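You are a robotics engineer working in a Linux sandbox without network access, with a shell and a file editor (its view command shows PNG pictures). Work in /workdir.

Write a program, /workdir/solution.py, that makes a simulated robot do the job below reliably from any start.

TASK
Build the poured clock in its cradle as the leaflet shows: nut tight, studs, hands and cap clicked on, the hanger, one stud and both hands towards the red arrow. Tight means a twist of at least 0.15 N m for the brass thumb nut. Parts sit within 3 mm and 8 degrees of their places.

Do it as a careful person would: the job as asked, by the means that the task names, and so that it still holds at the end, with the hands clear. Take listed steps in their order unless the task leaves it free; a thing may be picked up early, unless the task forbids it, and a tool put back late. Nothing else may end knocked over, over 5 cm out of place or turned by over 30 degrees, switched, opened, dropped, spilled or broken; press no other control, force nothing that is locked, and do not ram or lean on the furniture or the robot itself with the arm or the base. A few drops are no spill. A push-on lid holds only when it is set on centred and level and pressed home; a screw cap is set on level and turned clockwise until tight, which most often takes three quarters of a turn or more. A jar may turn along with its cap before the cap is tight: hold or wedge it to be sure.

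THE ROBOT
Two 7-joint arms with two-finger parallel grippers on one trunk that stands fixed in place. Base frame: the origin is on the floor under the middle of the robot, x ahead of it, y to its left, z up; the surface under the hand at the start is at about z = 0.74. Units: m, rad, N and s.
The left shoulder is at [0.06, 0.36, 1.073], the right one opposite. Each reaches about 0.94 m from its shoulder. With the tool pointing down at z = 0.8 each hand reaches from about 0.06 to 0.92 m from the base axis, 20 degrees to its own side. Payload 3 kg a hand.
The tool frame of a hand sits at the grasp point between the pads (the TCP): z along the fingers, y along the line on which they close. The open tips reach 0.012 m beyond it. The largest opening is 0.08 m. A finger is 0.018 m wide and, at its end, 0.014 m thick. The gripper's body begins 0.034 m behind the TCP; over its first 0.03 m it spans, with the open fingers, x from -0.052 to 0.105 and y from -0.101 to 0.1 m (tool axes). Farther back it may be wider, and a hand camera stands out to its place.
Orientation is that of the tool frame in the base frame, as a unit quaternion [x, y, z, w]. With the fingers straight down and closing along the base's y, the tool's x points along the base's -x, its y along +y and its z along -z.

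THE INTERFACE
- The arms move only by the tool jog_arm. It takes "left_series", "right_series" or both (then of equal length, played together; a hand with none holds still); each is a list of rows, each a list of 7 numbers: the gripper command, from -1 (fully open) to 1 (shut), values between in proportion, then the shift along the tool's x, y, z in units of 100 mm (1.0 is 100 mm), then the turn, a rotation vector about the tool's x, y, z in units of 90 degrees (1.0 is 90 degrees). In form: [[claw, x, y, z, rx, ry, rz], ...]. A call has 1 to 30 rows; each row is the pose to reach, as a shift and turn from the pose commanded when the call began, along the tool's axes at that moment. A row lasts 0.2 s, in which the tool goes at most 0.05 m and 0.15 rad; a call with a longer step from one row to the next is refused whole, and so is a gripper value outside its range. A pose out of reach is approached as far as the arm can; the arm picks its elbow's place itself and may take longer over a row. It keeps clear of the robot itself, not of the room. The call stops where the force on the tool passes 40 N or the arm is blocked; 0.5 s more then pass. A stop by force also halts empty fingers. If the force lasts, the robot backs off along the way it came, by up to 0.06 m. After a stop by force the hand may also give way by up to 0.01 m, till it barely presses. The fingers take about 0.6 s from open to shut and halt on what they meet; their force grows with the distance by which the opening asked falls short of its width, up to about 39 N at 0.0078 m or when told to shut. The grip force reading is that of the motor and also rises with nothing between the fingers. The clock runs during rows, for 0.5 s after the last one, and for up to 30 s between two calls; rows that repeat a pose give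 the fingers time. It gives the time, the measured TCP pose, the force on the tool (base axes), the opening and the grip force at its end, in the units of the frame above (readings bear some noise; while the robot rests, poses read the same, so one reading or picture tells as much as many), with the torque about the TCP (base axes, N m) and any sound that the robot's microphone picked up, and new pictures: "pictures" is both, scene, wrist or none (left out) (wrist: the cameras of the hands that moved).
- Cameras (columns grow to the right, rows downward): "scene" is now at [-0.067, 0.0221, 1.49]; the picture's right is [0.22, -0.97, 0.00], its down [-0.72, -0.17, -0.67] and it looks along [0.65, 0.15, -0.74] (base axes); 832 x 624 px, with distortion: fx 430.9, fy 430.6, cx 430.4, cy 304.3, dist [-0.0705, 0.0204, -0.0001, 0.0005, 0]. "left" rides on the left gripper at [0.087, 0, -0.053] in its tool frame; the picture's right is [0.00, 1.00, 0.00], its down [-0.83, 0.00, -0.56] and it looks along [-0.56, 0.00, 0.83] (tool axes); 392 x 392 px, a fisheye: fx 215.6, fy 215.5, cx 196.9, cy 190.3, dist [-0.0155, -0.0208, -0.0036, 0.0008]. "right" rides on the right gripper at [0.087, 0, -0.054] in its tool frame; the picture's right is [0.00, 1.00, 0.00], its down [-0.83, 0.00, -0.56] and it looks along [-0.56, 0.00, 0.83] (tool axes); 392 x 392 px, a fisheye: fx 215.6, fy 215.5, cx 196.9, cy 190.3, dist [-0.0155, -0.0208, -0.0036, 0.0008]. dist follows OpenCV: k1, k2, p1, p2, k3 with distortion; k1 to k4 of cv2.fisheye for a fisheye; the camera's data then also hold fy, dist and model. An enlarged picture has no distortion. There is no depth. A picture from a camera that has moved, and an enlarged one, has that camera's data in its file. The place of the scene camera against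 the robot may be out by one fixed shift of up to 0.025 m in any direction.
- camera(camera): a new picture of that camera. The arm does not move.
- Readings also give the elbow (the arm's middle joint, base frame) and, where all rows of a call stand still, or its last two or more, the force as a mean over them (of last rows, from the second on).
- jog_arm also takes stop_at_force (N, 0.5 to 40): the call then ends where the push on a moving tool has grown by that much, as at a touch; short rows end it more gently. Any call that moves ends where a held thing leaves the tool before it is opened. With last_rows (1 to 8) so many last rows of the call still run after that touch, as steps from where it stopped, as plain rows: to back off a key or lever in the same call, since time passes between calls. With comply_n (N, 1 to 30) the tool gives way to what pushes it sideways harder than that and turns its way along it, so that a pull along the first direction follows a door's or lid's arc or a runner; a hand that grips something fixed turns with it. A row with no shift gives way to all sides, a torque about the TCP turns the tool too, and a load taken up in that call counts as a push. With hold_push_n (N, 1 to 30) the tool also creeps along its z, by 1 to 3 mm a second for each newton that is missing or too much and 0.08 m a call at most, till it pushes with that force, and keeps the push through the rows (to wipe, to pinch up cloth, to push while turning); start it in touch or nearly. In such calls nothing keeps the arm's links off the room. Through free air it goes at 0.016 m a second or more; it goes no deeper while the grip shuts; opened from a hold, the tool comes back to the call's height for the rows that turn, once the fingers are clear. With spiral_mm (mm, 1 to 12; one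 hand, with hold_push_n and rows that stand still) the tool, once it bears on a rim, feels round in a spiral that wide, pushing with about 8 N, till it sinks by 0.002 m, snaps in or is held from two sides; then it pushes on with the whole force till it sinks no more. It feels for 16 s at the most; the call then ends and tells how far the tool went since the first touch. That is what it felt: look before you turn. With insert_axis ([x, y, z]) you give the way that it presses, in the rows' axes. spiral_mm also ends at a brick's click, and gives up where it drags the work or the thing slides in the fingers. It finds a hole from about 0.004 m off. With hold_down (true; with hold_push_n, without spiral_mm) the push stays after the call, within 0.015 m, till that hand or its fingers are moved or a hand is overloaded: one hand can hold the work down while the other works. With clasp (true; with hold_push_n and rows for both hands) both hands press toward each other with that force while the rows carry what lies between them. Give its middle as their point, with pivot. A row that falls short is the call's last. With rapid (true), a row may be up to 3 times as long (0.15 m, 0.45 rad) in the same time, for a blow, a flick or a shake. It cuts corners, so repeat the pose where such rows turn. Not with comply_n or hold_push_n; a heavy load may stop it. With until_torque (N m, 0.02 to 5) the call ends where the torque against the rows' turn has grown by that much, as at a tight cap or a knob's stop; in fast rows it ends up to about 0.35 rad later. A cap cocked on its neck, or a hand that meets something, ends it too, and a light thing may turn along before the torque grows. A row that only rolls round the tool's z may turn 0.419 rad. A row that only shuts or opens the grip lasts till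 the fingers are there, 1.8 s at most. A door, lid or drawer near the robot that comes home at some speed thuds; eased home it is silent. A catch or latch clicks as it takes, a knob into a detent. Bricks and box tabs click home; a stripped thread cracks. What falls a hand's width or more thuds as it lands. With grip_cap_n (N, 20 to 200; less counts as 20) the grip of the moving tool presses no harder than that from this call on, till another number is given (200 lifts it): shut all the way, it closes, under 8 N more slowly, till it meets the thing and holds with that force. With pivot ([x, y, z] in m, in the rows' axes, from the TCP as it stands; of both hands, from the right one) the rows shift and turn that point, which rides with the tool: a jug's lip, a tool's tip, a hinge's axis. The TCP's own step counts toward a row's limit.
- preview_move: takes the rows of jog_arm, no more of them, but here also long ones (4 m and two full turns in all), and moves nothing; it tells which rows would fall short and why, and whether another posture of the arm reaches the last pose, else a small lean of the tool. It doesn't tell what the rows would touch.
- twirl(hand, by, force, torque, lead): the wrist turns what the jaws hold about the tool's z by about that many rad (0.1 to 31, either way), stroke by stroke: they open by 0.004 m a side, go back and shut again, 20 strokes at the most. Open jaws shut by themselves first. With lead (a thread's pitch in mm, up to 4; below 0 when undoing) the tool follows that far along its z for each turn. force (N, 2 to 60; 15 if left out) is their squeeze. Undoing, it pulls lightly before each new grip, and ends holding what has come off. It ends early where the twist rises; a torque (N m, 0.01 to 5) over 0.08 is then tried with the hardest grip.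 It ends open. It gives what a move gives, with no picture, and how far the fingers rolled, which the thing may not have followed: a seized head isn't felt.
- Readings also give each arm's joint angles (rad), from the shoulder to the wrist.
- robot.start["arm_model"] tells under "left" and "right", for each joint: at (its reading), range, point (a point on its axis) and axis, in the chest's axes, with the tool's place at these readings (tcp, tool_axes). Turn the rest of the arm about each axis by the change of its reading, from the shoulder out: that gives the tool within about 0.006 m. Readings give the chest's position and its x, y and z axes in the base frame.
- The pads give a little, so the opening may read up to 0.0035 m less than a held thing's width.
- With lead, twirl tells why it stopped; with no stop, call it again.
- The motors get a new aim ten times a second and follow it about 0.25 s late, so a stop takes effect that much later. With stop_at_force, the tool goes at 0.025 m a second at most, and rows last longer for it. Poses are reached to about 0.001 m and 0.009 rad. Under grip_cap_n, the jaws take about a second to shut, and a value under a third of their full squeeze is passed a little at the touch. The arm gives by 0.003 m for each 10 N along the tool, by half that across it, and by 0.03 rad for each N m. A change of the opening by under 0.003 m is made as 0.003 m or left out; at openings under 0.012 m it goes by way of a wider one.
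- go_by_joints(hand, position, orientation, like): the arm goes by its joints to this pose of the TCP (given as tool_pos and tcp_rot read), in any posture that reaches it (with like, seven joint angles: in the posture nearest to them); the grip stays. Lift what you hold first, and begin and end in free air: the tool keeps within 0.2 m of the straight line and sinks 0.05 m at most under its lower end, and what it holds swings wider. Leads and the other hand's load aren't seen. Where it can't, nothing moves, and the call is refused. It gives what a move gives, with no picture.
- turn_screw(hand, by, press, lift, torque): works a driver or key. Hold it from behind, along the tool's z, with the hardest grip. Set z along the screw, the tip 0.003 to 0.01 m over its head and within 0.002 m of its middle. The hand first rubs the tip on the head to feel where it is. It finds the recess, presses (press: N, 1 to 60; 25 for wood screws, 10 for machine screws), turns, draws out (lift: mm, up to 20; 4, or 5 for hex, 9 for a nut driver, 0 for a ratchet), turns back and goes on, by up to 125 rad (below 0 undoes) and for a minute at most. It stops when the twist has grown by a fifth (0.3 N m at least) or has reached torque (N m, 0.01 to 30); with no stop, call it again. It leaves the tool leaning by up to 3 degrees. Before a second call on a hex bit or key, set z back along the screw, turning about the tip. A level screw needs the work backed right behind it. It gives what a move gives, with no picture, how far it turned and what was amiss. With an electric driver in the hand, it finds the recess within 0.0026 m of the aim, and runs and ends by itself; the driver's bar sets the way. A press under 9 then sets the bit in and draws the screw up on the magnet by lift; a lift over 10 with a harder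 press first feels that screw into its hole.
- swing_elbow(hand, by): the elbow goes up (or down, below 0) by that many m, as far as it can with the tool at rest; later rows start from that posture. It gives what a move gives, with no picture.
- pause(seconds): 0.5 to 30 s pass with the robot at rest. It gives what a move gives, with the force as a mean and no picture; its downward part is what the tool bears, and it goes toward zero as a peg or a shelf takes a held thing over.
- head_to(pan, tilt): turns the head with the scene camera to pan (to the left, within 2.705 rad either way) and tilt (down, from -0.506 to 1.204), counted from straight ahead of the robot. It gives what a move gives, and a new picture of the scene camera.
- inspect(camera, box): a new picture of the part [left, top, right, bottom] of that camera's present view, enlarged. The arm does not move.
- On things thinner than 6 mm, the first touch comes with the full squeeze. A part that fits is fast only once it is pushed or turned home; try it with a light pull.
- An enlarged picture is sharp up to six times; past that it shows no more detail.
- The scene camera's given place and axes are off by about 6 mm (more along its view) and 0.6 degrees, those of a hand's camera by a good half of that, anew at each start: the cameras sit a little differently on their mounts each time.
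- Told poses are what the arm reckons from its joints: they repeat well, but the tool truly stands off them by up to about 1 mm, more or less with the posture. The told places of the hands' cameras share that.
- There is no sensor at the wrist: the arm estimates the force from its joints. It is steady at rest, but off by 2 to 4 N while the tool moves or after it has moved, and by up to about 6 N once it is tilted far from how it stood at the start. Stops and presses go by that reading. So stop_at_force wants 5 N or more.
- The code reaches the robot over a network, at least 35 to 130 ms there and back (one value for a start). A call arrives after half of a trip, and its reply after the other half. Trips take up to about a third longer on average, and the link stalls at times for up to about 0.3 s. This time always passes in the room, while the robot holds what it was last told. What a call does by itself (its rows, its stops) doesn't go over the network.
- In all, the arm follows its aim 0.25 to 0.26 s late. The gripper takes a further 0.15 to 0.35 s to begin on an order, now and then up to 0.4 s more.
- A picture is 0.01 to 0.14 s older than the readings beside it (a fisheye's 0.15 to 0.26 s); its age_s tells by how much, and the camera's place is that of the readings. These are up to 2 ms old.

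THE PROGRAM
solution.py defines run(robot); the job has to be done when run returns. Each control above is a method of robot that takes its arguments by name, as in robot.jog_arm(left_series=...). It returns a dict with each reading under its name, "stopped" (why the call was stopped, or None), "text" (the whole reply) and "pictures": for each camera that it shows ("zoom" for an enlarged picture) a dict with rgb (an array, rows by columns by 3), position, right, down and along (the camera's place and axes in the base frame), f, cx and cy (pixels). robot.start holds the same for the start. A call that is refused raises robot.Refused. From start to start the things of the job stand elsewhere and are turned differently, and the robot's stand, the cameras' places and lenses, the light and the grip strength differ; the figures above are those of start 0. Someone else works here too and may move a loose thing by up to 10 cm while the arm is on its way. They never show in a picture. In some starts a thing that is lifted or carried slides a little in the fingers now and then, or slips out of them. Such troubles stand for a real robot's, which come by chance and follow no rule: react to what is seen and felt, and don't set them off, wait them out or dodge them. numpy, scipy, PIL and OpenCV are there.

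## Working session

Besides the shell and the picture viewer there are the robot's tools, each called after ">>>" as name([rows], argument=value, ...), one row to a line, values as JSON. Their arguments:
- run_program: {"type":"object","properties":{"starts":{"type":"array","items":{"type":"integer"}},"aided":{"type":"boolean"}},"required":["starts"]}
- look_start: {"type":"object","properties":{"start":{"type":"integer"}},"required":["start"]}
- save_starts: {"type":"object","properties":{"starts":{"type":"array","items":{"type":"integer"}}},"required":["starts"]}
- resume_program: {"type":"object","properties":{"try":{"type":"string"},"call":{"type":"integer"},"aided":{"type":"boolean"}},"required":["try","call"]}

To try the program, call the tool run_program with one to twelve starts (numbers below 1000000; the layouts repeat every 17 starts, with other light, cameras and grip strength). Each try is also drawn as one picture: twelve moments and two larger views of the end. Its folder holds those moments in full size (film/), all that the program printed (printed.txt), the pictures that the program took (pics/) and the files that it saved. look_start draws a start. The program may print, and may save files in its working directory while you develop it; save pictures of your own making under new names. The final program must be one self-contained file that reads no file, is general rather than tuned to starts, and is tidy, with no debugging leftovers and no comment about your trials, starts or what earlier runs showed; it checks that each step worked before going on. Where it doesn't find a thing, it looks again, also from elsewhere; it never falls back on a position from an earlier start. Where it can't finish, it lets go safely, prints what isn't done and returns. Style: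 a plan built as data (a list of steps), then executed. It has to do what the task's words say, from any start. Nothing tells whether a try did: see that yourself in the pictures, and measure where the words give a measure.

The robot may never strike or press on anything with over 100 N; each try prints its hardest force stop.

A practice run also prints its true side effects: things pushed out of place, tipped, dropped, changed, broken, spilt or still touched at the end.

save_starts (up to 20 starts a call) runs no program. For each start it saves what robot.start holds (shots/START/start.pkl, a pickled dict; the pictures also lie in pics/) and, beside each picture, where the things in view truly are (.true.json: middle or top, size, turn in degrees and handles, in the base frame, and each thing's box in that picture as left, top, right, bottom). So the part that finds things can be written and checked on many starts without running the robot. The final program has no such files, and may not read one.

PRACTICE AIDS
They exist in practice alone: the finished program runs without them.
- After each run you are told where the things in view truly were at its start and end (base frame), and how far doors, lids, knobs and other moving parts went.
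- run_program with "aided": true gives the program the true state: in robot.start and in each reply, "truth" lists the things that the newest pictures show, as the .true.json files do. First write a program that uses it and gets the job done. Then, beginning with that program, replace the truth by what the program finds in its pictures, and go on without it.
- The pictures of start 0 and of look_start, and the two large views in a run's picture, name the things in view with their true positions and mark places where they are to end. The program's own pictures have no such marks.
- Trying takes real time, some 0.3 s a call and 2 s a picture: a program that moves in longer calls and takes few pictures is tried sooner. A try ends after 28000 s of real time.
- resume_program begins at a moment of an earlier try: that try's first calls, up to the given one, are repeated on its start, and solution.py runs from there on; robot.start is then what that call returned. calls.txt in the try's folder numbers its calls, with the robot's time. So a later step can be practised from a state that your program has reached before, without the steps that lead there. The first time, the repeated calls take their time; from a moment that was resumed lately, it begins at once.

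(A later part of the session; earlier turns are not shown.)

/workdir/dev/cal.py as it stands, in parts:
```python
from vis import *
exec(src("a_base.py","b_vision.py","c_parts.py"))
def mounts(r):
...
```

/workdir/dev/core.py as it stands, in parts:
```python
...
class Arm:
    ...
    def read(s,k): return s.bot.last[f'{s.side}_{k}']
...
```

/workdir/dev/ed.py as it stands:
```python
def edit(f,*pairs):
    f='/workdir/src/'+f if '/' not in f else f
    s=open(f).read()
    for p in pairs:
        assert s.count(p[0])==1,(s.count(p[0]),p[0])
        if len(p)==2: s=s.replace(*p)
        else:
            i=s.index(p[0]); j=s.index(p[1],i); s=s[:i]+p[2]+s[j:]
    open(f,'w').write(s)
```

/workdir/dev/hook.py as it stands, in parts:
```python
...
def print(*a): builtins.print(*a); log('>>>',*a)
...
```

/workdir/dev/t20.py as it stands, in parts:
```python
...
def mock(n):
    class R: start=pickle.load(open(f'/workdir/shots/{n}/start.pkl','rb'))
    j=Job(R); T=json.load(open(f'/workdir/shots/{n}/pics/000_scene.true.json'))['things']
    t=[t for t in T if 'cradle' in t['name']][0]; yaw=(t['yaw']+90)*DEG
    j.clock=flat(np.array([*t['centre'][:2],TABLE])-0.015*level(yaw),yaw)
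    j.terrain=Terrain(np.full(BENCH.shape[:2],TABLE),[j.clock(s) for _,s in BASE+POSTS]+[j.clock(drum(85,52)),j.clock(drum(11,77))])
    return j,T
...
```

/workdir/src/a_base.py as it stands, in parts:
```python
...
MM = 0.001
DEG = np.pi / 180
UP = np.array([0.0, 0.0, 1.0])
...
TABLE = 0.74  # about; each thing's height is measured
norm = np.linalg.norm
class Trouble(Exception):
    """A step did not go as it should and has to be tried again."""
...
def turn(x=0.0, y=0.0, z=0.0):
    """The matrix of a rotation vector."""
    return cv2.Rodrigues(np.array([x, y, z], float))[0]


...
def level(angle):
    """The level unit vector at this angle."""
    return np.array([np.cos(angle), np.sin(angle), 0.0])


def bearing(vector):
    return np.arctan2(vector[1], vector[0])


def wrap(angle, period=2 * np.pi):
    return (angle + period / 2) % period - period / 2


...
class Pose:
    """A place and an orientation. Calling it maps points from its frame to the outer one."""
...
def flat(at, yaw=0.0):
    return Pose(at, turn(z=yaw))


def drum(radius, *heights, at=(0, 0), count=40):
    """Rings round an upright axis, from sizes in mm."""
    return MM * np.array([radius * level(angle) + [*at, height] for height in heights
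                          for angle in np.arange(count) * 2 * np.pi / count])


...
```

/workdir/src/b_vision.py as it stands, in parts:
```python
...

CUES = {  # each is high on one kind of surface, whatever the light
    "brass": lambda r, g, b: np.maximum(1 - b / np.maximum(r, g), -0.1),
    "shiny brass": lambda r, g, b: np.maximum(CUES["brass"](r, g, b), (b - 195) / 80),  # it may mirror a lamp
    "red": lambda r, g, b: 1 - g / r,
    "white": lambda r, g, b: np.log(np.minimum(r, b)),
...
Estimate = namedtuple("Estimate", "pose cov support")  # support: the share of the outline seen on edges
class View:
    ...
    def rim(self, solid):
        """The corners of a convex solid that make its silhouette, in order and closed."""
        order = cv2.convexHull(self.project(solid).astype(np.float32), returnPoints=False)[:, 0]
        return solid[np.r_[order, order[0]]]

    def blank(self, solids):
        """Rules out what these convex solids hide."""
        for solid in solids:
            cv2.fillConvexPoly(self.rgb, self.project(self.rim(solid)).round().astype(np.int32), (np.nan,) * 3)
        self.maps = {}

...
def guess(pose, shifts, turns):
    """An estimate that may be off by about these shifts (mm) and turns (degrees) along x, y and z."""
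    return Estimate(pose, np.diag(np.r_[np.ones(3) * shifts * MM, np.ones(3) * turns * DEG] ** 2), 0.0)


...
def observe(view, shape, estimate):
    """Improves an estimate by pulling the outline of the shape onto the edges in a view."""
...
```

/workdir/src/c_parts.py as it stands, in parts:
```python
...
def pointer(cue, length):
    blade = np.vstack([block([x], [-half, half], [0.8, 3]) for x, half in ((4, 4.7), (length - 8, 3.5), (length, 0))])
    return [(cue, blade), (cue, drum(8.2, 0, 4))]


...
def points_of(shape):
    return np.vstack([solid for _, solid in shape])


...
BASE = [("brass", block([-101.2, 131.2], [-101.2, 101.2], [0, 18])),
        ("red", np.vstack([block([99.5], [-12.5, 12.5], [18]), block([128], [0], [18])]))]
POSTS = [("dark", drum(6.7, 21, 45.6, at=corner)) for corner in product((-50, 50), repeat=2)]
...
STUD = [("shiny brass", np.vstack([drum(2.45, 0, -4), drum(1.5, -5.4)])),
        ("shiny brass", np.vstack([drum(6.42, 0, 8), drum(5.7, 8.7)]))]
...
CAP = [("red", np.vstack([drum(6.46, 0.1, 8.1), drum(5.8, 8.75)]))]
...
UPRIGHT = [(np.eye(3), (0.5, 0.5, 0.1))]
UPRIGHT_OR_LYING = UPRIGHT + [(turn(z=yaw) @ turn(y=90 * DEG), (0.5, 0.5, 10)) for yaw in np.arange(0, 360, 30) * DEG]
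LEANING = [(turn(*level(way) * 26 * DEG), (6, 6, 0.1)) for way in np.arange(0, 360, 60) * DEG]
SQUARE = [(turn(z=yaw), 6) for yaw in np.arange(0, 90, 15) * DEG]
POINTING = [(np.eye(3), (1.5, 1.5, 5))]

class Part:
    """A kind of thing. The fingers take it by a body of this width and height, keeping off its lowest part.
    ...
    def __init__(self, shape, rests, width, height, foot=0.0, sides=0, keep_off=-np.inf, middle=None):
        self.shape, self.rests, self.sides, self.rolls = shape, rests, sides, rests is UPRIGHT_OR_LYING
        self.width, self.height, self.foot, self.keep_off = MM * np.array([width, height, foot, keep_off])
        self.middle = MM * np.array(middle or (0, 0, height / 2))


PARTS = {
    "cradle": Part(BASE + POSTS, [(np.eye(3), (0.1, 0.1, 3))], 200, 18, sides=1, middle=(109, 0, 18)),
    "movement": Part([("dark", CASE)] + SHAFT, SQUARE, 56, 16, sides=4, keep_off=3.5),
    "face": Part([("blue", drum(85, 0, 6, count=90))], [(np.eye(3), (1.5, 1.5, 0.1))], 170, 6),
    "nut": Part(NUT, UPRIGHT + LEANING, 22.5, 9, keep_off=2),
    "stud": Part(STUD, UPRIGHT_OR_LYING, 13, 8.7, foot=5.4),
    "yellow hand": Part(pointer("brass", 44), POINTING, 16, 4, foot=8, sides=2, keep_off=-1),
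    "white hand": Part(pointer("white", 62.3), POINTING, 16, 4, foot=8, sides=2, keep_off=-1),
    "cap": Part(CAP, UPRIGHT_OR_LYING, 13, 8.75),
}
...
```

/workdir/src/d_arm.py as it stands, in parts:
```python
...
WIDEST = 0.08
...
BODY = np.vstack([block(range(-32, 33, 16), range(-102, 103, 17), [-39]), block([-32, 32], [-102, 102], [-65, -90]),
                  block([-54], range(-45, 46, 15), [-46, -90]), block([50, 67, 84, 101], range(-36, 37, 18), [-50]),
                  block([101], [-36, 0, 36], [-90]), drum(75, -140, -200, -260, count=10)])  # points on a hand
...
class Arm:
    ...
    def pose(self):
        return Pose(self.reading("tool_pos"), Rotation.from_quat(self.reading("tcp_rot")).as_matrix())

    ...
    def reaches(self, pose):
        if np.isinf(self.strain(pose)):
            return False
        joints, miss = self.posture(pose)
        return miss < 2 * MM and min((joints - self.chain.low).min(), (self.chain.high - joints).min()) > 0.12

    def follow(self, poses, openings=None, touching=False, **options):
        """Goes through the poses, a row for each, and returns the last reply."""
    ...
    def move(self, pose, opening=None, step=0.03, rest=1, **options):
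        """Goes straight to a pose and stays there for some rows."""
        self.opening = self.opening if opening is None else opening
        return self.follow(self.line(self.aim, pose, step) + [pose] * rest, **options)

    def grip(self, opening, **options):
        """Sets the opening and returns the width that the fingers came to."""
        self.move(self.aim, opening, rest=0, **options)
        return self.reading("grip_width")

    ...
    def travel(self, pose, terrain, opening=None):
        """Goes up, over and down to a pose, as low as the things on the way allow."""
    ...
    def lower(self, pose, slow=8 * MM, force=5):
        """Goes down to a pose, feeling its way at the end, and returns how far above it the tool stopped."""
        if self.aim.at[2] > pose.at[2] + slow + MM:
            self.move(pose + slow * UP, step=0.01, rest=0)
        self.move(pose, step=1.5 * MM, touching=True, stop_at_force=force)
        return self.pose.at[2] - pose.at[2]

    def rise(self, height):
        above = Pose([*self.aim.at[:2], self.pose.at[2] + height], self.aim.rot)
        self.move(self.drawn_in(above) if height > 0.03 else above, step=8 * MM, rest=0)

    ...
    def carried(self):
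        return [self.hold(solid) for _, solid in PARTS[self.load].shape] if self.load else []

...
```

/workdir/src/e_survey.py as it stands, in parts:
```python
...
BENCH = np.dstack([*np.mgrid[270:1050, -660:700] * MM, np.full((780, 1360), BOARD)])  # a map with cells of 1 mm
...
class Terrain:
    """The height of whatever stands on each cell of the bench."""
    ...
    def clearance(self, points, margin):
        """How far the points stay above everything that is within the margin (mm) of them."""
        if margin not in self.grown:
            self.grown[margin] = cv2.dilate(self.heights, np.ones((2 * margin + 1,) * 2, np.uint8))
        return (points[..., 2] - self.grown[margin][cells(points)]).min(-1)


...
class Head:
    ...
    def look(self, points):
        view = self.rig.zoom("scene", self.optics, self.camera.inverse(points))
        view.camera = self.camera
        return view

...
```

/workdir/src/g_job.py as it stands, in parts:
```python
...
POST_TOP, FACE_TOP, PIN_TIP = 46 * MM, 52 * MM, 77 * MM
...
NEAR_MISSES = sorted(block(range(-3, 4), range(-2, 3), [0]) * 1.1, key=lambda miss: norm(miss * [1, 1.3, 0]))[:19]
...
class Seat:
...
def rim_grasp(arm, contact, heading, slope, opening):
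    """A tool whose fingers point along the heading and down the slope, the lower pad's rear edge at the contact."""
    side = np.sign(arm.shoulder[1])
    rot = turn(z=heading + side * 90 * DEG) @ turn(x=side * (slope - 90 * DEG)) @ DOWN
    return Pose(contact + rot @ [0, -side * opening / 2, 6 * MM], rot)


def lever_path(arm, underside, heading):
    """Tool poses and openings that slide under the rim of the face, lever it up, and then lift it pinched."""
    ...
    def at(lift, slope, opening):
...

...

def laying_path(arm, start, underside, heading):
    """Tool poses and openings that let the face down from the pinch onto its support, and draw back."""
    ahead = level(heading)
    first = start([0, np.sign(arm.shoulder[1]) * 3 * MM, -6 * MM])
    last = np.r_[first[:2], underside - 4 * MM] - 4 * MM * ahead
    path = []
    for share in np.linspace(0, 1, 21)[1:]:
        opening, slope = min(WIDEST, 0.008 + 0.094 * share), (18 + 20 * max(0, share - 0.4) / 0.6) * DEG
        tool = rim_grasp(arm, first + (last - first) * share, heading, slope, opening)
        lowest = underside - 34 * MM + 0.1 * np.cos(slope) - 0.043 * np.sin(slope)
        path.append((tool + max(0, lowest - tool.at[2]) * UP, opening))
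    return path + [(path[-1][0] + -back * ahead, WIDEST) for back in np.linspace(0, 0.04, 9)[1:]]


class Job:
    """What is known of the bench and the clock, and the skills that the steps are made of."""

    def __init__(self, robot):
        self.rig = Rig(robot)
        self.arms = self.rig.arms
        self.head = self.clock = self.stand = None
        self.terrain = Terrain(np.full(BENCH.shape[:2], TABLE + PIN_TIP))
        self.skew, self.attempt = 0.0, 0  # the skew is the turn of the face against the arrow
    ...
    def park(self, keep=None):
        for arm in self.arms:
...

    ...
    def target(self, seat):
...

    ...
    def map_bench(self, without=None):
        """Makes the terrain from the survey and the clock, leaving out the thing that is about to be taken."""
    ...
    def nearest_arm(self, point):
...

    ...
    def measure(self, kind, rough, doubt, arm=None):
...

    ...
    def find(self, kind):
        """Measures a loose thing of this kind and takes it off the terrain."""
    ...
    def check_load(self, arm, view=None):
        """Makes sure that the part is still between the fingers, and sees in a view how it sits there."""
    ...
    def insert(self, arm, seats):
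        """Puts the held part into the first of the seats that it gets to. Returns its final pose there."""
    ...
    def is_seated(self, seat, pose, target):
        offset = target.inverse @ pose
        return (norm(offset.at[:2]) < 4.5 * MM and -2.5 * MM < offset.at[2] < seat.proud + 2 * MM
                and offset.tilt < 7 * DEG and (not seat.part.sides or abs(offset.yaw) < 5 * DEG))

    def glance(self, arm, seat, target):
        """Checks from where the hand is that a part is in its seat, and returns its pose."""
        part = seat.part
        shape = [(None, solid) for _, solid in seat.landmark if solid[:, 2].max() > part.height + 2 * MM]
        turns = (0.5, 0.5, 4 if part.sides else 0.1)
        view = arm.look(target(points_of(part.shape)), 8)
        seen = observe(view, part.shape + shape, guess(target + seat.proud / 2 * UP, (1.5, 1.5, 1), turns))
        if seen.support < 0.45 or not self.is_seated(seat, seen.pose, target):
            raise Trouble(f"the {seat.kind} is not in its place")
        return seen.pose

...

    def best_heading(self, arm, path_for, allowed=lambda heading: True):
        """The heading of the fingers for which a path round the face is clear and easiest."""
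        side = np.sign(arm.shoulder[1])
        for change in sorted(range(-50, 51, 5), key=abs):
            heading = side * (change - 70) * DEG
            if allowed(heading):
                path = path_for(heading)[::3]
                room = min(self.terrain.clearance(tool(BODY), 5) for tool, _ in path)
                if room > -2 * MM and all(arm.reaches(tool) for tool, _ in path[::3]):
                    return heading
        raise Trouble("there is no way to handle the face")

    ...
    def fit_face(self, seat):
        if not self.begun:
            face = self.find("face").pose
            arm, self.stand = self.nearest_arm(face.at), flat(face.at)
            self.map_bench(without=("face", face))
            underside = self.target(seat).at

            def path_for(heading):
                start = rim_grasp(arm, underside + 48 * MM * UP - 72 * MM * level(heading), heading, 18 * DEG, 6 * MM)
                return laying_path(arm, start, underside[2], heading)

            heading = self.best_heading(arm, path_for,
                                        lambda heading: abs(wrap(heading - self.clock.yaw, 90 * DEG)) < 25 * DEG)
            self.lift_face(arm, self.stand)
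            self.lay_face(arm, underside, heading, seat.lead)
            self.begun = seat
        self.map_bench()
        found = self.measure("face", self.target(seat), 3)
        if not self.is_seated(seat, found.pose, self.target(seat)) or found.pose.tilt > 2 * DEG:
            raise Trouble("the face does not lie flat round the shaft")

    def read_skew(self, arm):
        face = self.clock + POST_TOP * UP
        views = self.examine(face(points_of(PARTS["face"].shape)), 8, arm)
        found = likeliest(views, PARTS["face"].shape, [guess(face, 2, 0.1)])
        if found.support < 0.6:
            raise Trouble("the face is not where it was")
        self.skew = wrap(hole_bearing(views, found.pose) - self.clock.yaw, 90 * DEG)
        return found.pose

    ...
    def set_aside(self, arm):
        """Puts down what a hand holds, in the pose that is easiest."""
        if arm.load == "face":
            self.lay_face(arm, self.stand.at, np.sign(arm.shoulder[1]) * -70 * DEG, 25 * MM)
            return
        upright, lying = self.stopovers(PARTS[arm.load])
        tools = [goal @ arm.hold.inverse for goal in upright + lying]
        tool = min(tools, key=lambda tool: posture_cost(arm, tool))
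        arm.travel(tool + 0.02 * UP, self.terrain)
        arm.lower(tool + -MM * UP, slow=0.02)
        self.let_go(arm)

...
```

View /tmp/m.png

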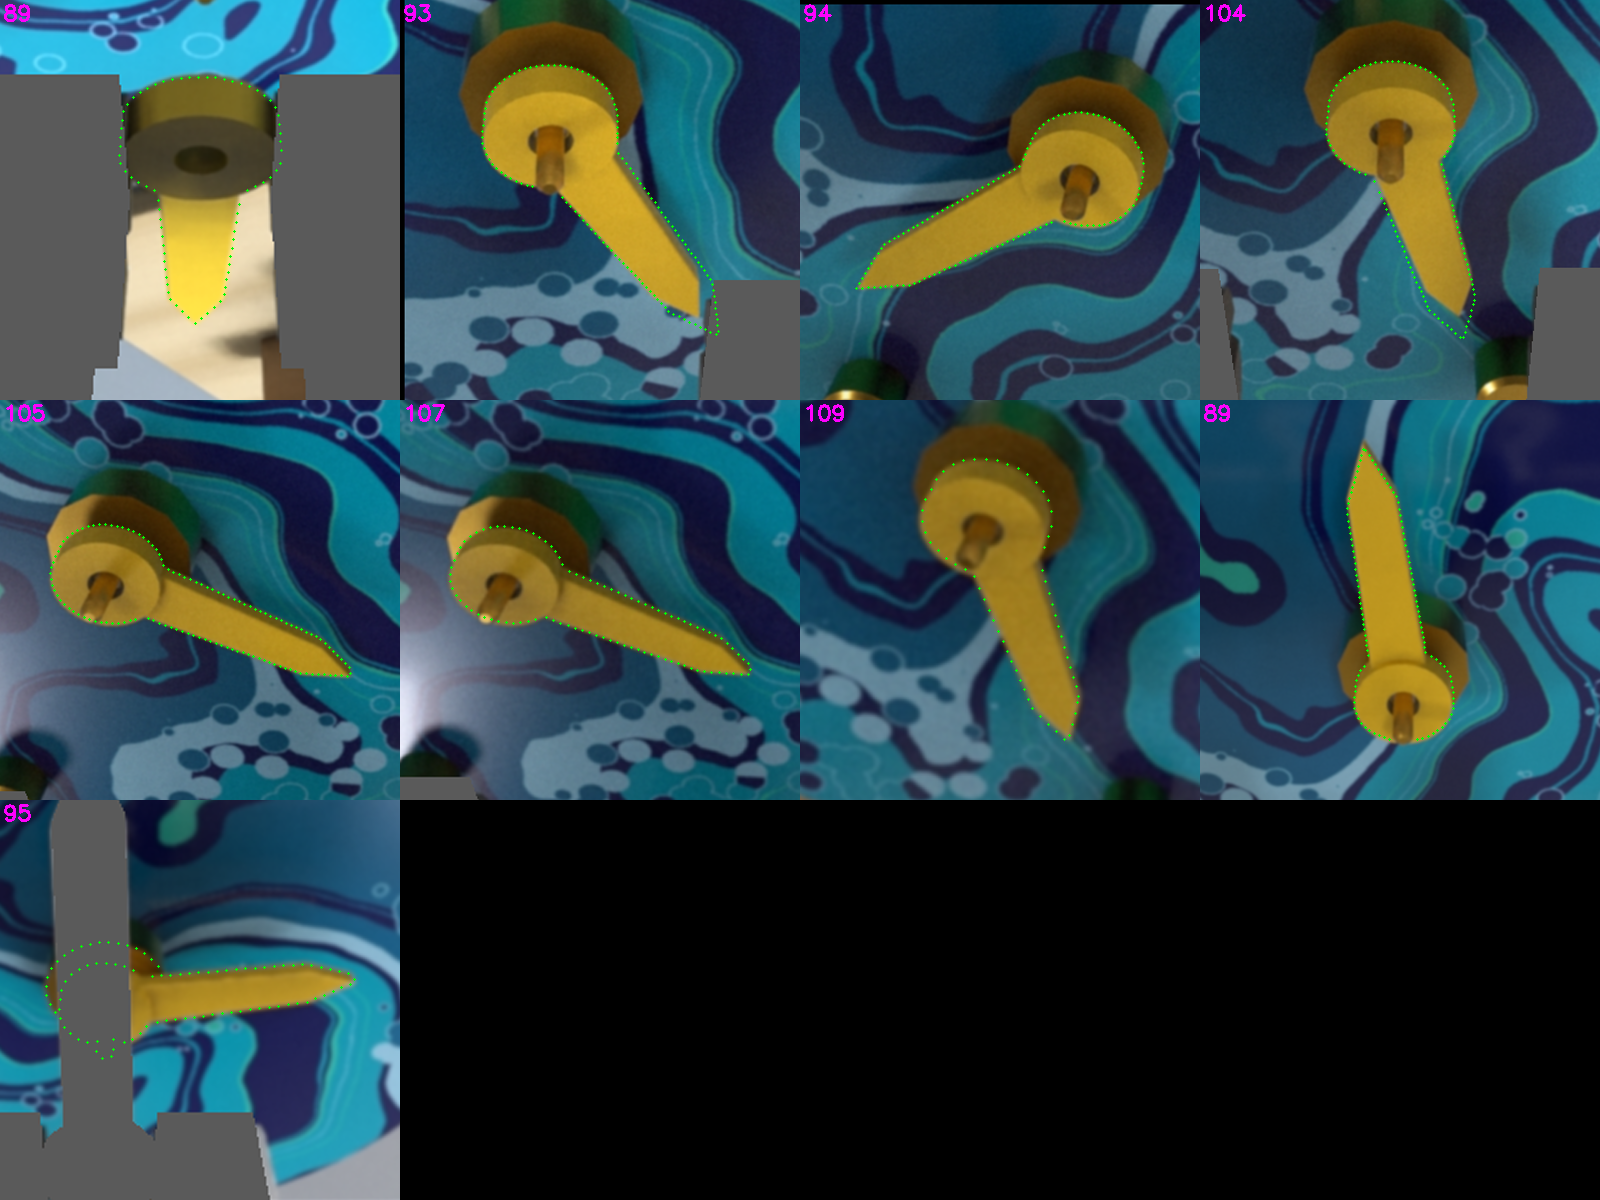

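```bash
cd /workdir; grep -h "lower<" runs/03[3-8]*/log.txt | grep -c "" ; grep -H "lower<" runs/03[3-8]*/log.txt | grep "stopped" | grep -v "<press\|align" | sed 's/runs.//; s/.log.txt//; s/  */ /g' | cut -c1-190; grep -h "lower<pick" runs/03[0-8]*/log.txt | wc -l; head -c 600 runs/038_start2/calls.txt; sed -n 375,390p runs/038_start2/calls.txt | cut -c1-300
```

```text
301
033_start4:268 671s lower<insert l [690.9 108.1 806.8] hd -29 ln 1 rl 0 F[-0. 1. 2.] w11.5 stopped in row 7 (left hand): the force on the tool changed 
034_start4:316 770s lower<insert l [709. 39.4 816.6] hd 13 ln 10 rl 0 F[-1. 0. 1.] w14.8 stopped in row 13 (left hand): the force on the tool changed 
034_start4:403 924s lower<insert r [710.4 40.3 832.1] hd 28 ln 2 rl 0 F[0. 0. 2.] w11.3 stopped in row 6 (right hand): the force on the tool changed 
035_start2:38 72s lower<insert l [709.2 73.9 792.8] hd -105 ln 2 rl 0 F[ 0. -1. 2.] w55.4 stopped in row 10 (left hand): the force on the tool changed 
035_start2:163 481s lower<insert r [781.6 60.6 812.3] hd 33 ln -13 rl -0 F[0. 0. 0.] w11.6 stopped in row 5 (right hand): the force on the tool changed 
035_start2:166 485s lower<insert r [780.1 59.5 808.8] hd 33 ln -13 rl -0 F[1. 3. 2.] w11.6 stopped in row 7 (right hand): the force on the tool changed 
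038_start0:37 70s lower<insert l [713.5 153.6 792.5] hd -8 ln 2 rl -0 F[-0. 0. 2.] w55.1 stopped in row 10 (left hand): the force on the tool changed 
038_start0:203 549s lower<insert l [784.1 149.6 811.5] hd -19 ln 0 rl -0 F[ 4. -3. 3.] w11.4 stopped in row 4 (left hand): the force on the tool changed 
038_start0:206 553s lower<insert l [783.6 148.9 808. ] hd -20 ln 0 rl -0 F[ 0. -1. 2.] w11.4 stopped in row 7 (left hand): the force on the tool changed 
038_start0:383 920s lower<insert l [711.2 155. 820.2] hd -20 ln 3 rl -1 F[ 2. -0. -1.] w14.6 stopped in row 11 (left hand): the force on the tool changed 
038_start0:423 1001s lower<insert l [711.3 155.1 822.4] hd -9 ln 0 rl 0 F[ 2. -2. 2.] w14.8 stopped in row 8 (left hand): the force on the tool changed 
038_start2:38 71s lower<insert l [709.1 74.6 794. ] hd -105 ln 0 rl 0 F[ 1. -0. 2.] w55.4 stopped in row 7 (left hand): the force on the tool changed 
038_start2:41 75s lower<insert l [709.6 75.7 793.5] hd -105 ln 1 rl -0 F[ 1. -1. 0.] w55.4 stopped in row 7 (left hand): the force on the tool changed 
038_start2:44 79s lower<insert l [708.9 73.6 793.6] hd -105 ln 0 rl 0 F[ 1. -1. 0.] w55.4 stopped in row 6 (left hand): the force on the tool changed 
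038_start2:47 82s lower<insert l [708.4 75.1 793.7] hd -105 ln 0 rl 0 F[-0. -1. 1.] w55.4 stopped in row 6 (left hand): the force on the tool changed 
038_start2:111 209s lower<insert r [710.1 73.2 812.7] hd 29 ln -1 rl -0 F[ 1. 1. -0.] w21.5 stopped in row 17 (right hand): the force on the tool change 
038_start2:337 839s lower<insert r [645.9 94.6 811.1] hd 32 ln -14 rl 0 F[-2. 2. 1.] w11.6 stopped in row 6 (right hand): the force on the tool changed 
038_start2:378 908s lower<insert r [712.3 74.4 824. ] hd -14 ln -5 rl -0 F[1. 1. 0.] w14.9 stopped in row 7 (right hand): the force on the tool changed 
038_start2:381 911s lower<insert r [710.3 74.9 828.9] hd -14 ln -5 rl -0 F[-1. 1. -2.] w14.9 stopped in row 5 (right hand): the force on the tool changed 
038_start2:384 916s lower<insert r [712.9 74.1 819.2] hd -14 ln -5 rl -0 F[2. 2. 1.] w14.9 stopped in row 11 (right hand): the force on the tool change 
038_start3:41 81s lower<insert l [662.5 -1.3 793.4] hd -0 ln -1 rl 0 F[-0. 0. 0.] w55.3 stopped in row 8 (left hand): the force on the tool changed 
038_start3:44 84s lower<insert l [660.9 -1. 792.9] hd 0 ln -1 rl -0 F[ 1. -0. 1.] w55.3 stopped in row 7 (left hand): the force on the tool changed 
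038_start3:47 88s lower<insert l [663. -1.2 793.2] hd 0 ln -1 rl -0 F[ 0. -0. 2.] w55.3 stopped in row 7 (left hand): the force on the tool changed 
038_start3:50 92s lower<insert l [662.9 -2. 792.9] hd -0 ln -1 rl -0 F[-0. 0. 1.] w55.3 stopped in row 8 (left hand): the force on the tool changed 
038_start3:235 613s lower<insert r [734.4 -0.1 809.6] hd 30 ln 2 rl 0 F[-0. -2. 2.] w11.7 stopped in row 6 (right hand): the force on the tool changed 
038_start3:343 812s lower<insert r [665.9 -67.2 807.8] hd 30 ln 3 rl 0 F[-1. 0. 4.] w11.3 stopped in row 7 (right hand): the force on the tool changed 
038_start8:38 70s lower<insert l [752.4 94.8 792.9] hd -104 ln -0 rl 1 F[-0. -0. 1.] w55.4 stopped in row 7 (left hand): the force on the tool changed 
038_start8:41 74s lower<insert l [752.9 96.1 793.2] hd -103 ln -0 rl 0 F[ 1. -0. 0.] w55.4 stopped in row 7 (left hand): the force on the tool changed 
104
1 6.4 s jog_arm
2 6.5 s inspect
3 12.2 s jog_arm
4 12.3 s inspect
5 13.5 s head_to
6 13.6 s inspect
7 13.7 s inspect
8 20.9 s jog_arm
9 23.1 s jog_arm
10 23.1 s inspect
11 25.5 s jog_arm
12 25.6 s inspect
13 32.7 s jog_arm
14 34.5 s jog_arm
15 34.5 s inspect
16 34.6 s inspect
17 35.3 s inspect
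18 35.3 s inspect
19 42.2 s jog_arm
20 42.3 s inspect
21 44.7 s jog_arm
22 44.7 s inspect
23 46.6 s jog_arm
24 48.5 s jog_arm
25 48.6 s inspect
26 52.5 s jog_arm
27 52.5 s inspect
28 53.7 s jog_arm
29 54.7 s jog_arm
30 56.6 s jog_arm
31 58.3 s jog_arm
32 59.6 s jog_arm
33 64.0 s jog_arm
34 64.1 s inspect375 904.3 s jog_arm
376 904.4 s inspect
377 905.6 s jog_arm
378 907.6 s jog_arm
379 908.4 s jog_arm
380 909.5 s jog_arm
381 911.1 s jog_arm
382 911.8 s jog_arm
383 912.8 s jog_arm
384 915.5 s jog_arm
385 916.2 s jog_arm
386 917.6 s jog_arm
387 920.5 s jog_arm
388 922.3 s jog_arm
389 923.7 s jog_arm
390 930.3 s jog_arm
```

```bash
cd /workdir; for s in 2 3 8; do W=170 X="lower<pick\|insert<seat" dev/lg 038_start$s 1 1 | grep -v "survey\|route" | cut -c1-165; done
```

```text
=== step 1 at call 16 real 29s: movement into the nest, hanger to the arrow
 obs4 ident s0.92 [612.9 274.5 749.2] y64.5 t0.6 d[7.2 0.7 0.2] || movement[605, 279, 773]y155t0 face[760, 345, 782]y5t0
 obs6 sight<pick s0.86 [612.7 275.1 749,] y154.5 t0.7 d[0.2 0.6 0.1] || movement[605, 279, 773]y155t0 face[760, 345, 782]y5t0
 obs7 sight<pick s0.91 [613,274.8 749.2] y154.5 t0.6 d[0.3 0.3 0.2] || movement[605, 279, 773]y155t0 face[760, 345, 782]y5t0
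 obs8 load<sight s0.90 [0.2 0.1 17.1] y90.0 t179.5 d[0,0.1 0.5]
 obs9 sight<insert s0.90 [709,74.2 770.5] y-15.6 t0.0 d[0.5 1.5 0.1] || cradle[724, 70, 763]y-15t0 movement[713, 81, 821]y64t0
 obs10 load<sight s0.70 [0.2 0.1 17.1] y90.0 t179.4 d[0,0,0]
 obs11 sight<insert s0.82 [709.3 74.7 770,] y-15.4 t0.0 d[0.3 0.5 0.4] || cradle[724, 70, 763]y-15t0 movement[718, 71, 810]y-16t0
38 71s lower<insert l [709.1 74.6 794,] hd -105 ln 0 rl 0 F[1,0,2] w55.4 TOUCH
41 75s lower<insert l [709.6 75.7 793.5] hd -105 ln 1 rl 0 F[1,-1,0] w55.4 TOUCH
44 79s lower<insert l [708.9 73.6 793.6] hd -105 ln 0 rl 0 F[1,-1,0] w55.4 TOUCH
47 82s lower<insert l [708.4 75.1 793.7] hd -105 ln 0 rl 0 F[0,-1,1] w55.4 TOUCH
50 86s lower<insert l [710.6 74.4 786.7] hd -105 ln 0 rl 0 F[-1,-1,2] w55.4 
 obs12 ident s0.71 [710.1 73.6 770.2] y74.7 t0.4 d[1.5 0.9 0.3] || cradle[724, 70, 763]y-15t0 movement[719, 72, 794]y-15t0
=== step 2 at call 57 real 95s: face over the shaft
=== step 1 at call 16 real 29s: movement into the nest, hanger to the arrow
 obs4 ident s0.93 [513.7 192.6 747,] y25.4 t9.2 d[-4.1 0.7 7,] || movement[503, 188, 769]y-155t10 face[728, 300, 782]y0t0
 obs6 sight<pick s0.90 [514.8 193,747.1] y-154.5 t9.5 d[1.1 0.4 0.1] || movement[503, 188, 769]y-155t10 face[728, 300, 782]y0t0
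 obs7 sight<pick s0.91 [515.3 192.2 746.9] y-154.5 t9.4 d[0.5 0.7 0.2] || movement[503, 188, 769]y-155t10 face[728, 300, 782]y0t0
 obs8 load<sight s0.77 [0.2 0.1 16.4] y-180.0 t179.1 d[0,0.1 0.4]
 obs9 sight<insert s0.90 [662.2 -1,770.5] y0.0 t0.0 d[0.9 -1.8 0.4] || cradle[678, 0, 763]y0t0 movement[663, 10, 821]y80t0
 obs10 load<sight s0.85 [0.2 0.1 16.7] y-180.0 t179.1 d[0,0,0.4]
 obs11 sight<insert s0.86 [662,0.5 770.5] y0.0 t0.0 d[0.2 0.5 0,] || cradle[678, 0, 763]y0t0 movement[671, 0, 809]y0t1
41 81s lower<insert l [662.5 -1.3 793.4] hd 0 ln -1 rl 0 F[0,0,0] w55.3 TOUCH
44 84s lower<insert l [660.9 -1,792.9] hd 0 ln -1 rl 0 F[1,0,1] w55.3 TOUCH
47 88s lower<insert l [663,-1.2 793.2] hd 0 ln -1 rl 0 F[0,0,2] w55.3 TOUCH
50 92s lower<insert l [662.9 -2,792.9] hd 0 ln -1 rl 0 F[0,0,1] w55.3 TOUCH
53 96s lower<insert l [661.9 0.1 786.2] hd 0 ln -1 rl 0 F[0,0,3] w55.3 
 obs12 ident s0.82 [661.4 0.2 770.5] y89.9 t0.3 d[0.1 0.9 0.3] || cradle[678, 0, 763]y0t0 movement[671, -1, 794]y0t0
=== step 2 at call 60 real 106s: face over the shaft
=== step 1 at call 16 real 28s: movement into the nest, hanger to the arrow
 obs4 ident s0.90 [512.1 338.4 746,] y41.3 t8.1 d[3.3 -1,6,] || movement[503, 332, 768]y-139t8 face[745, 414, 782]y-6t0
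 obs6 sight<pick s0.90 [512.4 338.3 745.8] y-138.7 t8.2 d[0.3 0.2 0.2] || movement[503, 332, 768]y-139t8 face[745, 414, 782]y-6t0
 obs7 sight<pick s0.85 [512.6 338.3 745.6] y-138.7 t8.4 d[0.2 0.1 0.1] || movement[503, 332, 768]y-139t8 face[745, 414, 782]y-6t0
 obs8 load<sight s0.80 [0.3 0.3 16.4] y0.0 t179.7 d[0,0.3 0.1]
 obs9 sight<insert s0.92 [751.8 94.6 770.5] y76.2 t0.0 d[0.3 0.1 0.1] || cradle[756, 108, 763]y76t0 movement[744, 97, 822]y156t1
 obs10 load<sight s0.72 [0.3 0.1 16.4] y0.1 t179.3 d[0,0.1 0,]
 obs11 sight<insert s0.87 [752,94.6 770.2] y76.2 t0.0 d[0.2 0,0.3] || cradle[756, 108, 763]y76t0 movement[753, 103, 810]y76t1
38 70s lower<insert l [752.4 94.8 792.9] hd -104 ln 0 rl 1 F[0,0,1] w55.4 TOUCH
41 74s lower<insert l [752.9 96.1 793.2] hd -103 ln 0 rl 0 F[1,0,0] w55.4 TOUCH
44 78s lower<insert l [751.6 94,786.1] hd -104 ln -1 rl 0 F[0,0,2] w55.4 
 obs12 ident s0.65 [751.3 94.7 769.7] y165.9 t0.3 d[0.2 0.2 -1,] || cradle[756, 108, 763]y76t0 movement[753, 102, 794]y76t0
=== step 2 at call 51 real 85s: face over the shaft
```

```bash
cd /workdir; ls shots | tr '\n' ' '; cat > dev/t21.py <<'E'
exec(open('/workdir/dev/t20.py').read().split("if __name__")[0])
for n in eval(sys.argv[1]):
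    j,T=mock(n); f=[t for t in T if 'face' in t['name'] and 'stand' not in t['name']][0]
    face=flat([*f['centre'][:2],f['centre'][2]-0.003]); 
    j.terrain=Terrain(np.full(BENCH.shape[:2],TABLE),[j.clock(s) for _,s in BASE+POSTS]+[j.clock(drum(4,77)),face(drum(52,0))])
    under=j.clock([0,0,POST_TOP])
    print(n,'nest',j.clock.at[:2],round(j.clock.yaw/DEG),'face',face.at)
    for arm in j.arms[:1]:
        side=np.sign(arm.shoulder[1])
        def lay(h):
            start = rim_grasp(arm, under + 48 * MM * UP - 72 * MM * level(h), h, 18 * DEG, 6 * MM)
            return laying_path(arm, start, under[2], h)
        for name,pf in (('lift',lambda h:sum(lever_path(arm,face.at,h),[])),('lay ',lay)):
            s=''
            for h in range(-140,11,5):
                hd=side*h*DEG; path=pf(hd)[::3]
                room=min(j.terrain.clearance(t(BODY),5) for t,_ in path); ok=all(arm.reaches(t) for t,_ in path[::3])
                al=abs(wrap(hd-j.clock.yaw,90*DEG))<25*DEG or name=='lift'
                s+=('#' if al else '+') if room>-2*MM and ok else 'c' if ok else '.'
                if h in(-95,-50,-5): s+='|'
            print('   ',arm.side[0],name,s)
E
python3 dev/t21.py "range(17)"
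```

```text
0 1 10 11 12 13 14 15 16 2 3 4 5 6 7 8 9 0 nest [0.71 0.15] 172 face [0.71 0.48 0.78]
    l lift .........#|#########|########.|...
    l lay  .....#####|###cccccc|cc.......|...
1 nest [0.63 0.15] 26 face [0.73 0.45 0.78]
    l lift ........##|#########|########.|...
    l lay  .ccccccccc|c########|#cc......|...
2 nest [0.71 0.07] -15 face [0.76 0.34 0.78]
    l lift ........##|#########|######...|...
    l lay  .....#####|##ccccccc|c........|...
3 nest [0.66 0.  ] 0 face [0.73 0.3  0.78]
    l lift ......####|#########|###......|...
    l lay  ...ccc####|#####c...|.........|...
4 nest [0.71 0.04] -166 face [0.68 0.33 0.78]
    l lift ...#######|#########|####.....|...
    l lay  .....cccc#|########.|.........|...
5 nest [ 0.75 -0.01] 90 face [0.77 0.28 0.78]
    l lift ........##|#########|###......|...
    l lay  .......ccc|ccccccc..|.........|...
6 nest [ 0.7  -0.07] 180 face [0.7  0.33 0.78]
    l lift .....#####|#########|######...|...
    l lay  .....c####|#####cc..|.........|...
7 nest [0.63 0.09] -24 face [0.73 0.35 0.78]
    l lift ......####|#########|#####....|...
    l lay  .#########|ccccccccc|.........|...
8 nest [0.75 0.09] 76 face [0.74 0.41 0.78]
    l lift ........##|#########|#######..|...
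    l lay  .......ccc|ccccccccc|c........|...
9 nest [ 0.71 -0.06] 167 face [0.73 0.26 0.78]
    l lift .....#####|#########|####.....|...
    l lay  .....#####|##cccccc.|.........|...
10 nest [0.64 0.11] 85 face [0.78 0.49 0.78]
    l lift ..........|..#######|#######..|...
    l lay  .ccccccccc|ccccccccc|cc.......|...
11 nest [0.63 0.1 ] 5 face [0.71 0.39 0.78]
    l lift ......####|#########|######...|...
    l lay  .cccccc###|######ccc|c........|...
12 nest [0.71 0.  ] 0 face [0.73 0.29 0.78]
    l lift ......####|#########|#####....|...
    l lay  .....c####|#####ccc.|.........|...
13 nest [0.69 0.09] -64 face [0.71 0.37 0.78]
    l lift ......####|#########|#####....|...
    l lay  ....cccccc|c#######.|.........|...
14 nest [ 0.74 -0.04] 169 face [0.73 0.27 0.78]
    l lift ......####|#########|#####....|...
    l lay  .......###|###ccccc.|.........|...
15 nest [ 0.75 -0.07] -110 face [0.77 0.26 0.78]
    l lift .......###|#########|###......|...
    l lay  .......###|#cccccc..|.........|...
16 nest [0.65 0.12] -167 face [0.7  0.43 0.78]
    l lift ......####|#########|########.|...
    l lay  ..ccccccc#|########c|cc.......|...
```

```bash
cd /workdir; cp -r src /tmp/src_038; cat > /tmp/e1.py <<'E'
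import sys; sys.path.insert(0,'/workdir/dev')
from ed import edit
edit('b_vision.py',('''    "red": lambda''','''    "yellow": lambda r, g, b: np.maximum(np.minimum(r, g) - b, 0) / 200,
    "red": lambda'''),
('''is high on one kind of surface, whatever the light''','''is high on one kind of surface'''))
edit('c_parts.py',
('''UPRIGHT_OR_LYING = UPRIGHT + [(turn(z=yaw) @ turn(y=90 * DEG), (0.5, 0.5, 10)) for yaw in np.arange(0, 360, 30) * DEG]
''','''LYING, ON_PIN_AND_RIM = ([(turn(z=yaw) @ turn(y=tilt * DEG), (0.5, 0.5, 10)) for yaw in np.arange(0, 360, 30) * DEG]
                         for tilt in (90, 48))
'''),
('''POINTING = [(np.eye(3), (1.5, 1.5, 5))]''','''POINTING = [(np.eye(3), (2, 2, 5))]'''),
('''        self.shape, self.rests, self.sides, self.rolls = shape, rests, sides, rests is UPRIGHT_OR_LYING
''','''        self.shape, self.rests, self.sides = shape, rests, sides
        self.rolls = any(rot[2, 2] < 0.1 for rot, _ in rests)
'''),
('''Part(STUD, UPRIGHT_OR_LYING, ''','''Part(STUD, UPRIGHT + LYING + ON_PIN_AND_RIM, '''),
('''Part(CAP, UPRIGHT_OR_LYING, ''','''Part(CAP, UPRIGHT + LYING, '''),
('''pointer("brass", 44)''','''pointer("yellow", 44)'''))
edit('g_job.py',
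('''def laying_path(''','''class Job:''','''def pinch(arm):
    """How the face sits in a tool that has levered it up."""
    return Pose([0, 0, 69 * MM], turn(x=np.sign(arm.shoulder[1]) * 90 * DEG)) @ Pose(-PARTS["face"].middle)


def laying_path(arm, start, underside):
    """Tool poses and openings that let the face down from the pinch onto its support, and draw back."""
    heading, first_slope = bearing(start.rot[:, 2]), np.arcsin(-start.rot[2, 2])
    first = start([0, np.sign(arm.shoulder[1]) * 3 * MM, -6 * MM])
    last = np.r_[first[:2], underside - 4 * MM] - 4 * MM * level(heading)
    path = []
    for share in np.linspace(0, 1, 21)[1:]:
        opening, slope = min(WIDEST, 0.008 + 0.094 * share), first_slope + 20 * DEG * max(0, share - 0.4) / 0.6
        tool = rim_grasp(arm, first + (last - first) * share, heading, slope, opening)
        path.append((tool + max(0, start(BODY)[:, 2].min() - tool(BODY)[:, 2].min()) * UP, opening))
    return path + [(path[-1][0] + -back * level(heading), WIDEST) for back in np.linspace(0, 0.04, 9)[1:]]


'''),
('''    def best_heading(''','''    def read_skew(''','''    def is_passable(self, arm, path):
        tools = [tool for tool, _ in path[::3]]
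        return min(self.terrain.clearance(tool(BODY), 5) for tool in tools) > -2 * MM and all(map(arm.reaches, tools[::3]))

    def lift_face(self, arm, face):
        """Levers the face off its stand and pinches its rim."""
        for heading in np.sign(arm.shoulder[1]) * RIM_HEADINGS:
            under, lever, pinched = lever_path(arm, face.at, heading)
            if self.is_passable(arm, under + lever + pinched):
                break
        else:
            raise Trouble("there is no way to lift the face")
        self.stand = flat(face.at, heading)
        self.park(keep=arm)
        arm.travel(under[0][0], Terrain(self.terrain.heights, [face(points_of(PARTS["face"].shape))]), WIDEST)
        seen = observe(self.head.look(face(drum(110, 0))), PARTS["face"].shape, guess(face, (3, 3, 0.1), 0.1))
        if seen.support < 0.4 or norm(seen.pose.at - face.at) > 4 * MM:
            raise Trouble("the face has moved")
        arm.follow(*zip(*under), stop_at_force=8)
        arm.follow(*zip(*lever), touching=True)
        arm.grip(0, touching=True)
        arm.follow(*zip(*pinched), touching=True)
        arm.load, arm.hold = "face", pinch(arm)
        arm.move(arm.aim + 0.05 * UP, step=0.01)
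        self.check_load(arm)

    def release_over(self, arm, support):
        """Where to loosen the pinch over a support: the place of the face's middle, with the tool's orientation."""
        for (slope, height, askew), heading in product(LAYINGS, np.sign(arm.shoulder[1]) * RIM_HEADINGS):
            release = Pose(support.at + height * MM * UP, rim_grasp(arm, support.at, heading, slope * DEG, 0).rot)
            tool = release @ Pose(-pinch(arm)(PARTS["face"].middle))
            if (abs(wrap(heading - support.yaw, 90 * DEG)) < askew * DEG
                    and self.is_passable(arm, laying_path(arm, tool, support.at[2]))):
                return release
        raise Trouble("there is no way to lay the face down")

    def hold_face(self, arm, release):
        """Brings the face to this release pose, as the head camera sees it."""
        part = PARTS["face"]
        arm.travel(release @ Pose(-arm.hold(part.middle)), self.terrain)
        for _ in range(2):
            self.check_load(arm)
            held, doubt = arm.pose @ arm.hold, np.kron(np.eye(2), arm.pose.rot)
            first = Estimate(held, doubt @ guess(None, (4, 0.3, 4), (2, 0.5, 2)).cov @ doubt.T, 0)
            seen = observe(self.head.look(held(drum(110, 0))), part.shape, first)
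            if seen.support < 0.4:
                raise Trouble("the face has shifted in the fingers")
            arm.hold = arm.pose.inverse @ seen.pose
            arm.move(release @ Pose(-arm.hold(part.middle)), step=0.01)

    def check_cradle(self, arm):
        view = self.head.look(self.clock(points_of(BASE)))
        view.blank([arm.pose(solid) for solid in arm.carried() + [BODY]])
        seen = observe(view, BASE, guess(self.clock, (3, 3, 0.1), (0.1, 0.1, 1)))
        if seen.support < 0.3 or norm(seen.pose.at - self.clock.at) > 5 * MM:
            raise Trouble("the cradle has moved")

    def lay_face(self, arm, release, support):
        """Lowers the face to the release pose, feeling for the shaft, and lets it down from there."""
        for offset in NEAR_MISSES:
            goal = release @ Pose(-arm.hold(PARTS["face"].middle)) + 2 * offset
            arm.move(goal + 17 * MM * UP, step=0.01)
            if arm.lower(goal, slow=17 * MM) < 3 * MM:
                break
            arm.rise(5 * MM)
        else:
            raise Trouble("the face does not go over the shaft")
        arm.load = None
        arm.follow(*zip(*laying_path(arm, goal, support.at[2])), touching=True)
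        arm.move(arm.aim + (0.08 * UP - 0.02 * level(bearing(goal.rot[:, 2]))), step=0.02)

    def fit_face(self, seat):
        if not self.begun:
            face = self.find("face").pose
            arm = self.nearest_arm(face.at)
            release = self.release_over(arm, self.target(seat))
            self.lift_face(arm, flat(face.at))
            self.map_bench(without=("face", face))
            self.hold_face(arm, release + 0.02 * UP)
            self.check_cradle(arm)
            self.lay_face(arm, release, self.target(seat))
            self.begun = seat
        self.map_bench()
        found = self.measure("face", self.target(seat), 3)
        if not self.is_seated(seat, found.pose, self.target(seat)) or found.pose.tilt > 2 * DEG:
            raise Trouble("the face does not lie flat round the shaft")

'''),
('''            self.lay_face(arm, self.stand.at, np.sign(arm.shoulder[1]) * -70 * DEG, 25 * MM)
''','''            release = self.release_over(arm, self.stand)
            with suppress(Trouble):
                self.hold_face(arm, release + 0.02 * UP)
            self.lay_face(arm, release, self.stand)
'''),
('''PLAY = ''','''RIM_HEADINGS = (np.array(sorted(range(-50, 51, 5), key=abs)) - 70) * DEG  # of the left fingers at the face's rim
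LAYINGS = [(18, 25, 25), (21, 27, 13)]  # the face's slope, its height (mm), and how far askew of the posts it may be
PLAY = '''),
('''offset.tilt < 7 * DEG''','''offset.tilt < 10 * DEG'''),
('''        turns = (0.5, 0.5, 4 if part.sides else 0.1)
''','''        turns = (3, 3, 5) if part.sides else (0.5, 0.5, 0.1)
'''),
)
E
python3 /tmp/e1.py; cat > dev/t21.py <<'E'
exec(open('/workdir/dev/t20.py').read().split("if __name__")[0])
for n in eval(sys.argv[1]):
    j,T=mock(n); f=[t for t in T if 'face' in t['name'] and 'stand' not in t['name']][0]
    face=flat([*f['centre'][:2],f['centre'][2]-0.003]); arm=j.arms[0]; c0=j.clock; s=''
    for d in [(0,0)]+[0.08*level(a*DEG)[:2] for a in range(0,360,45)]:
        j.clock=c0+np.r_[d,0]
        j.terrain=Terrain(np.full(BENCH.shape[:2],TABLE),[j.clock(s) for _,s in BASE+POSTS]+[j.clock(drum(4,77)),face(drum(52,0))])
        try: r=j.release_over(arm,j.clock+POST_TOP*UP); s+=f" {bearing(r.rot[:,2])/DEG:5.0f}/{np.arcsin(-r.rot[2,2])/DEG:.0f}"
        except Trouble: s+='     none'
    j.clock=c0; j.terrain=Terrain(np.full(BENCH.shape[:2],TABLE),[j.clock(s) for _,s in BASE+POSTS]+[j.clock(drum(4,77)),face(drum(52,0))])
    try: r=j.release_over(arm,flat(face.at,-70*DEG)); s+=f" | stand {bearing(r.rot[:,2])/DEG:5.0f}/{np.arcsin(-r.rot[2,2])/DEG:.0f}"
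    except Trouble: s+=' | stand none'
    print(f'{n:2d} {c0.at[0]:.2f} {c0.at[1]:5.2f} {c0.yaw/DEG:4.0f}',s)
E
python3 dev/t21.py "range(17)"
```

```text
 0 0.71  0.15  172    -80/18   -80/18   -80/18  -110/18   -75/18   -80/18   -75/18   -80/18   -75/18 | stand   -70/18
 1 0.63  0.15   26    -70/18   -70/18   -70/18   -70/18   -70/18   -70/18   -70/18   -70/18   -70/18 | stand   -70/18
 2 0.71  0.07  -15    -85/18   -85/18     none   -35/18   -85/18   -85/18   -85/18   -85/18   -85/18 | stand   -70/18
 3 0.66  0.00    0    -70/18   -70/18   -70/18   -70/18   -70/18   -70/18   -70/18   -70/18   -70/18 | stand   -70/18
 4 0.71  0.04 -166    -70/18   -70/18   -70/18   -55/18   -70/18   -70/18   -70/18   -70/18   -70/18 | stand   -70/18
 5 0.75 -0.01   90    -80/21   -80/21     none     none   -80/21   -80/21   -80/21   -80/21   -80/21 | stand   -70/18
 6 0.70 -0.07  180    -70/18   -70/18   -70/18   -70/18   -70/18   -70/18   -70/18   -70/18   -70/18 | stand   -70/18
 7 0.63  0.09  -24    -95/18   -95/18   -45/18   -45/18   -95/18   -95/18   -95/18   -95/18   -95/18 | stand   -70/18
 8 0.75  0.09   76    -95/21     none   -95/21   -35/18   -35/18   -95/21   -95/21   -95/21   -95/21 | stand   -70/18
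 9 0.71 -0.06  167    -85/18   -85/18   -80/18     none   -80/18   -85/18   -80/18   -85/18   -80/18 | stand   -70/18
10 0.64  0.11   85    -85/21   -85/21   -85/21   -85/21   -85/21   -85/21   -85/21   -85/21   -85/21 | stand   -70/18
11 0.63  0.10    5    -70/18   -70/18   -70/18   -70/18   -70/18   -70/18   -70/18   -70/18   -70/18 | stand   -70/18
12 0.71  0.00    0    -70/18   -70/18  -105/18     none   -70/18   -70/18   -70/18   -70/18   -70/18 | stand   -70/18
13 0.69  0.09  -64    -70/18   -70/18   -55/18   -65/18   -70/18   -70/18   -70/18   -70/18   -70/18 | stand   -70/18
14 0.74 -0.04  169    -80/18   -80/18   -80/18     none   -80/18   -80/18   -80/18   -80/18   -80/18 | stand   -70/18
15 0.75 -0.07 -110    -90/18     none   -90/18     none   -90/18   -90/18   -90/18   -90/18     none | stand   -70/18
16 0.65  0.12 -167    -70/18   -70/18   -65/18   -70/18   -70/18   -70/18   -70/18   -70/18   -70/18 | stand   -70/18
```

```bash
cd /workdir; cat > /tmp/e2.py <<'E'
import sys; sys.path.insert(0,'/workdir/dev')
from ed import edit
edit('g_job.py',
('''            arm = self.nearest_arm(face.at)
            release = self.release_over(arm, self.target(seat))
            self.lift_face(arm, flat(face.at))
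            self.map_bench(without=("face", face))
''','''            arm, self.stand = self.nearest_arm(face.at), flat(face.at)
            self.map_bench(without=("face", face))
            release = self.release_over(arm, self.target(seat))
            self.lift_face(arm, self.stand)
'''))
E
python3 /tmp/e2.py; dev/mk 10 5
```

```text
(no output)
```

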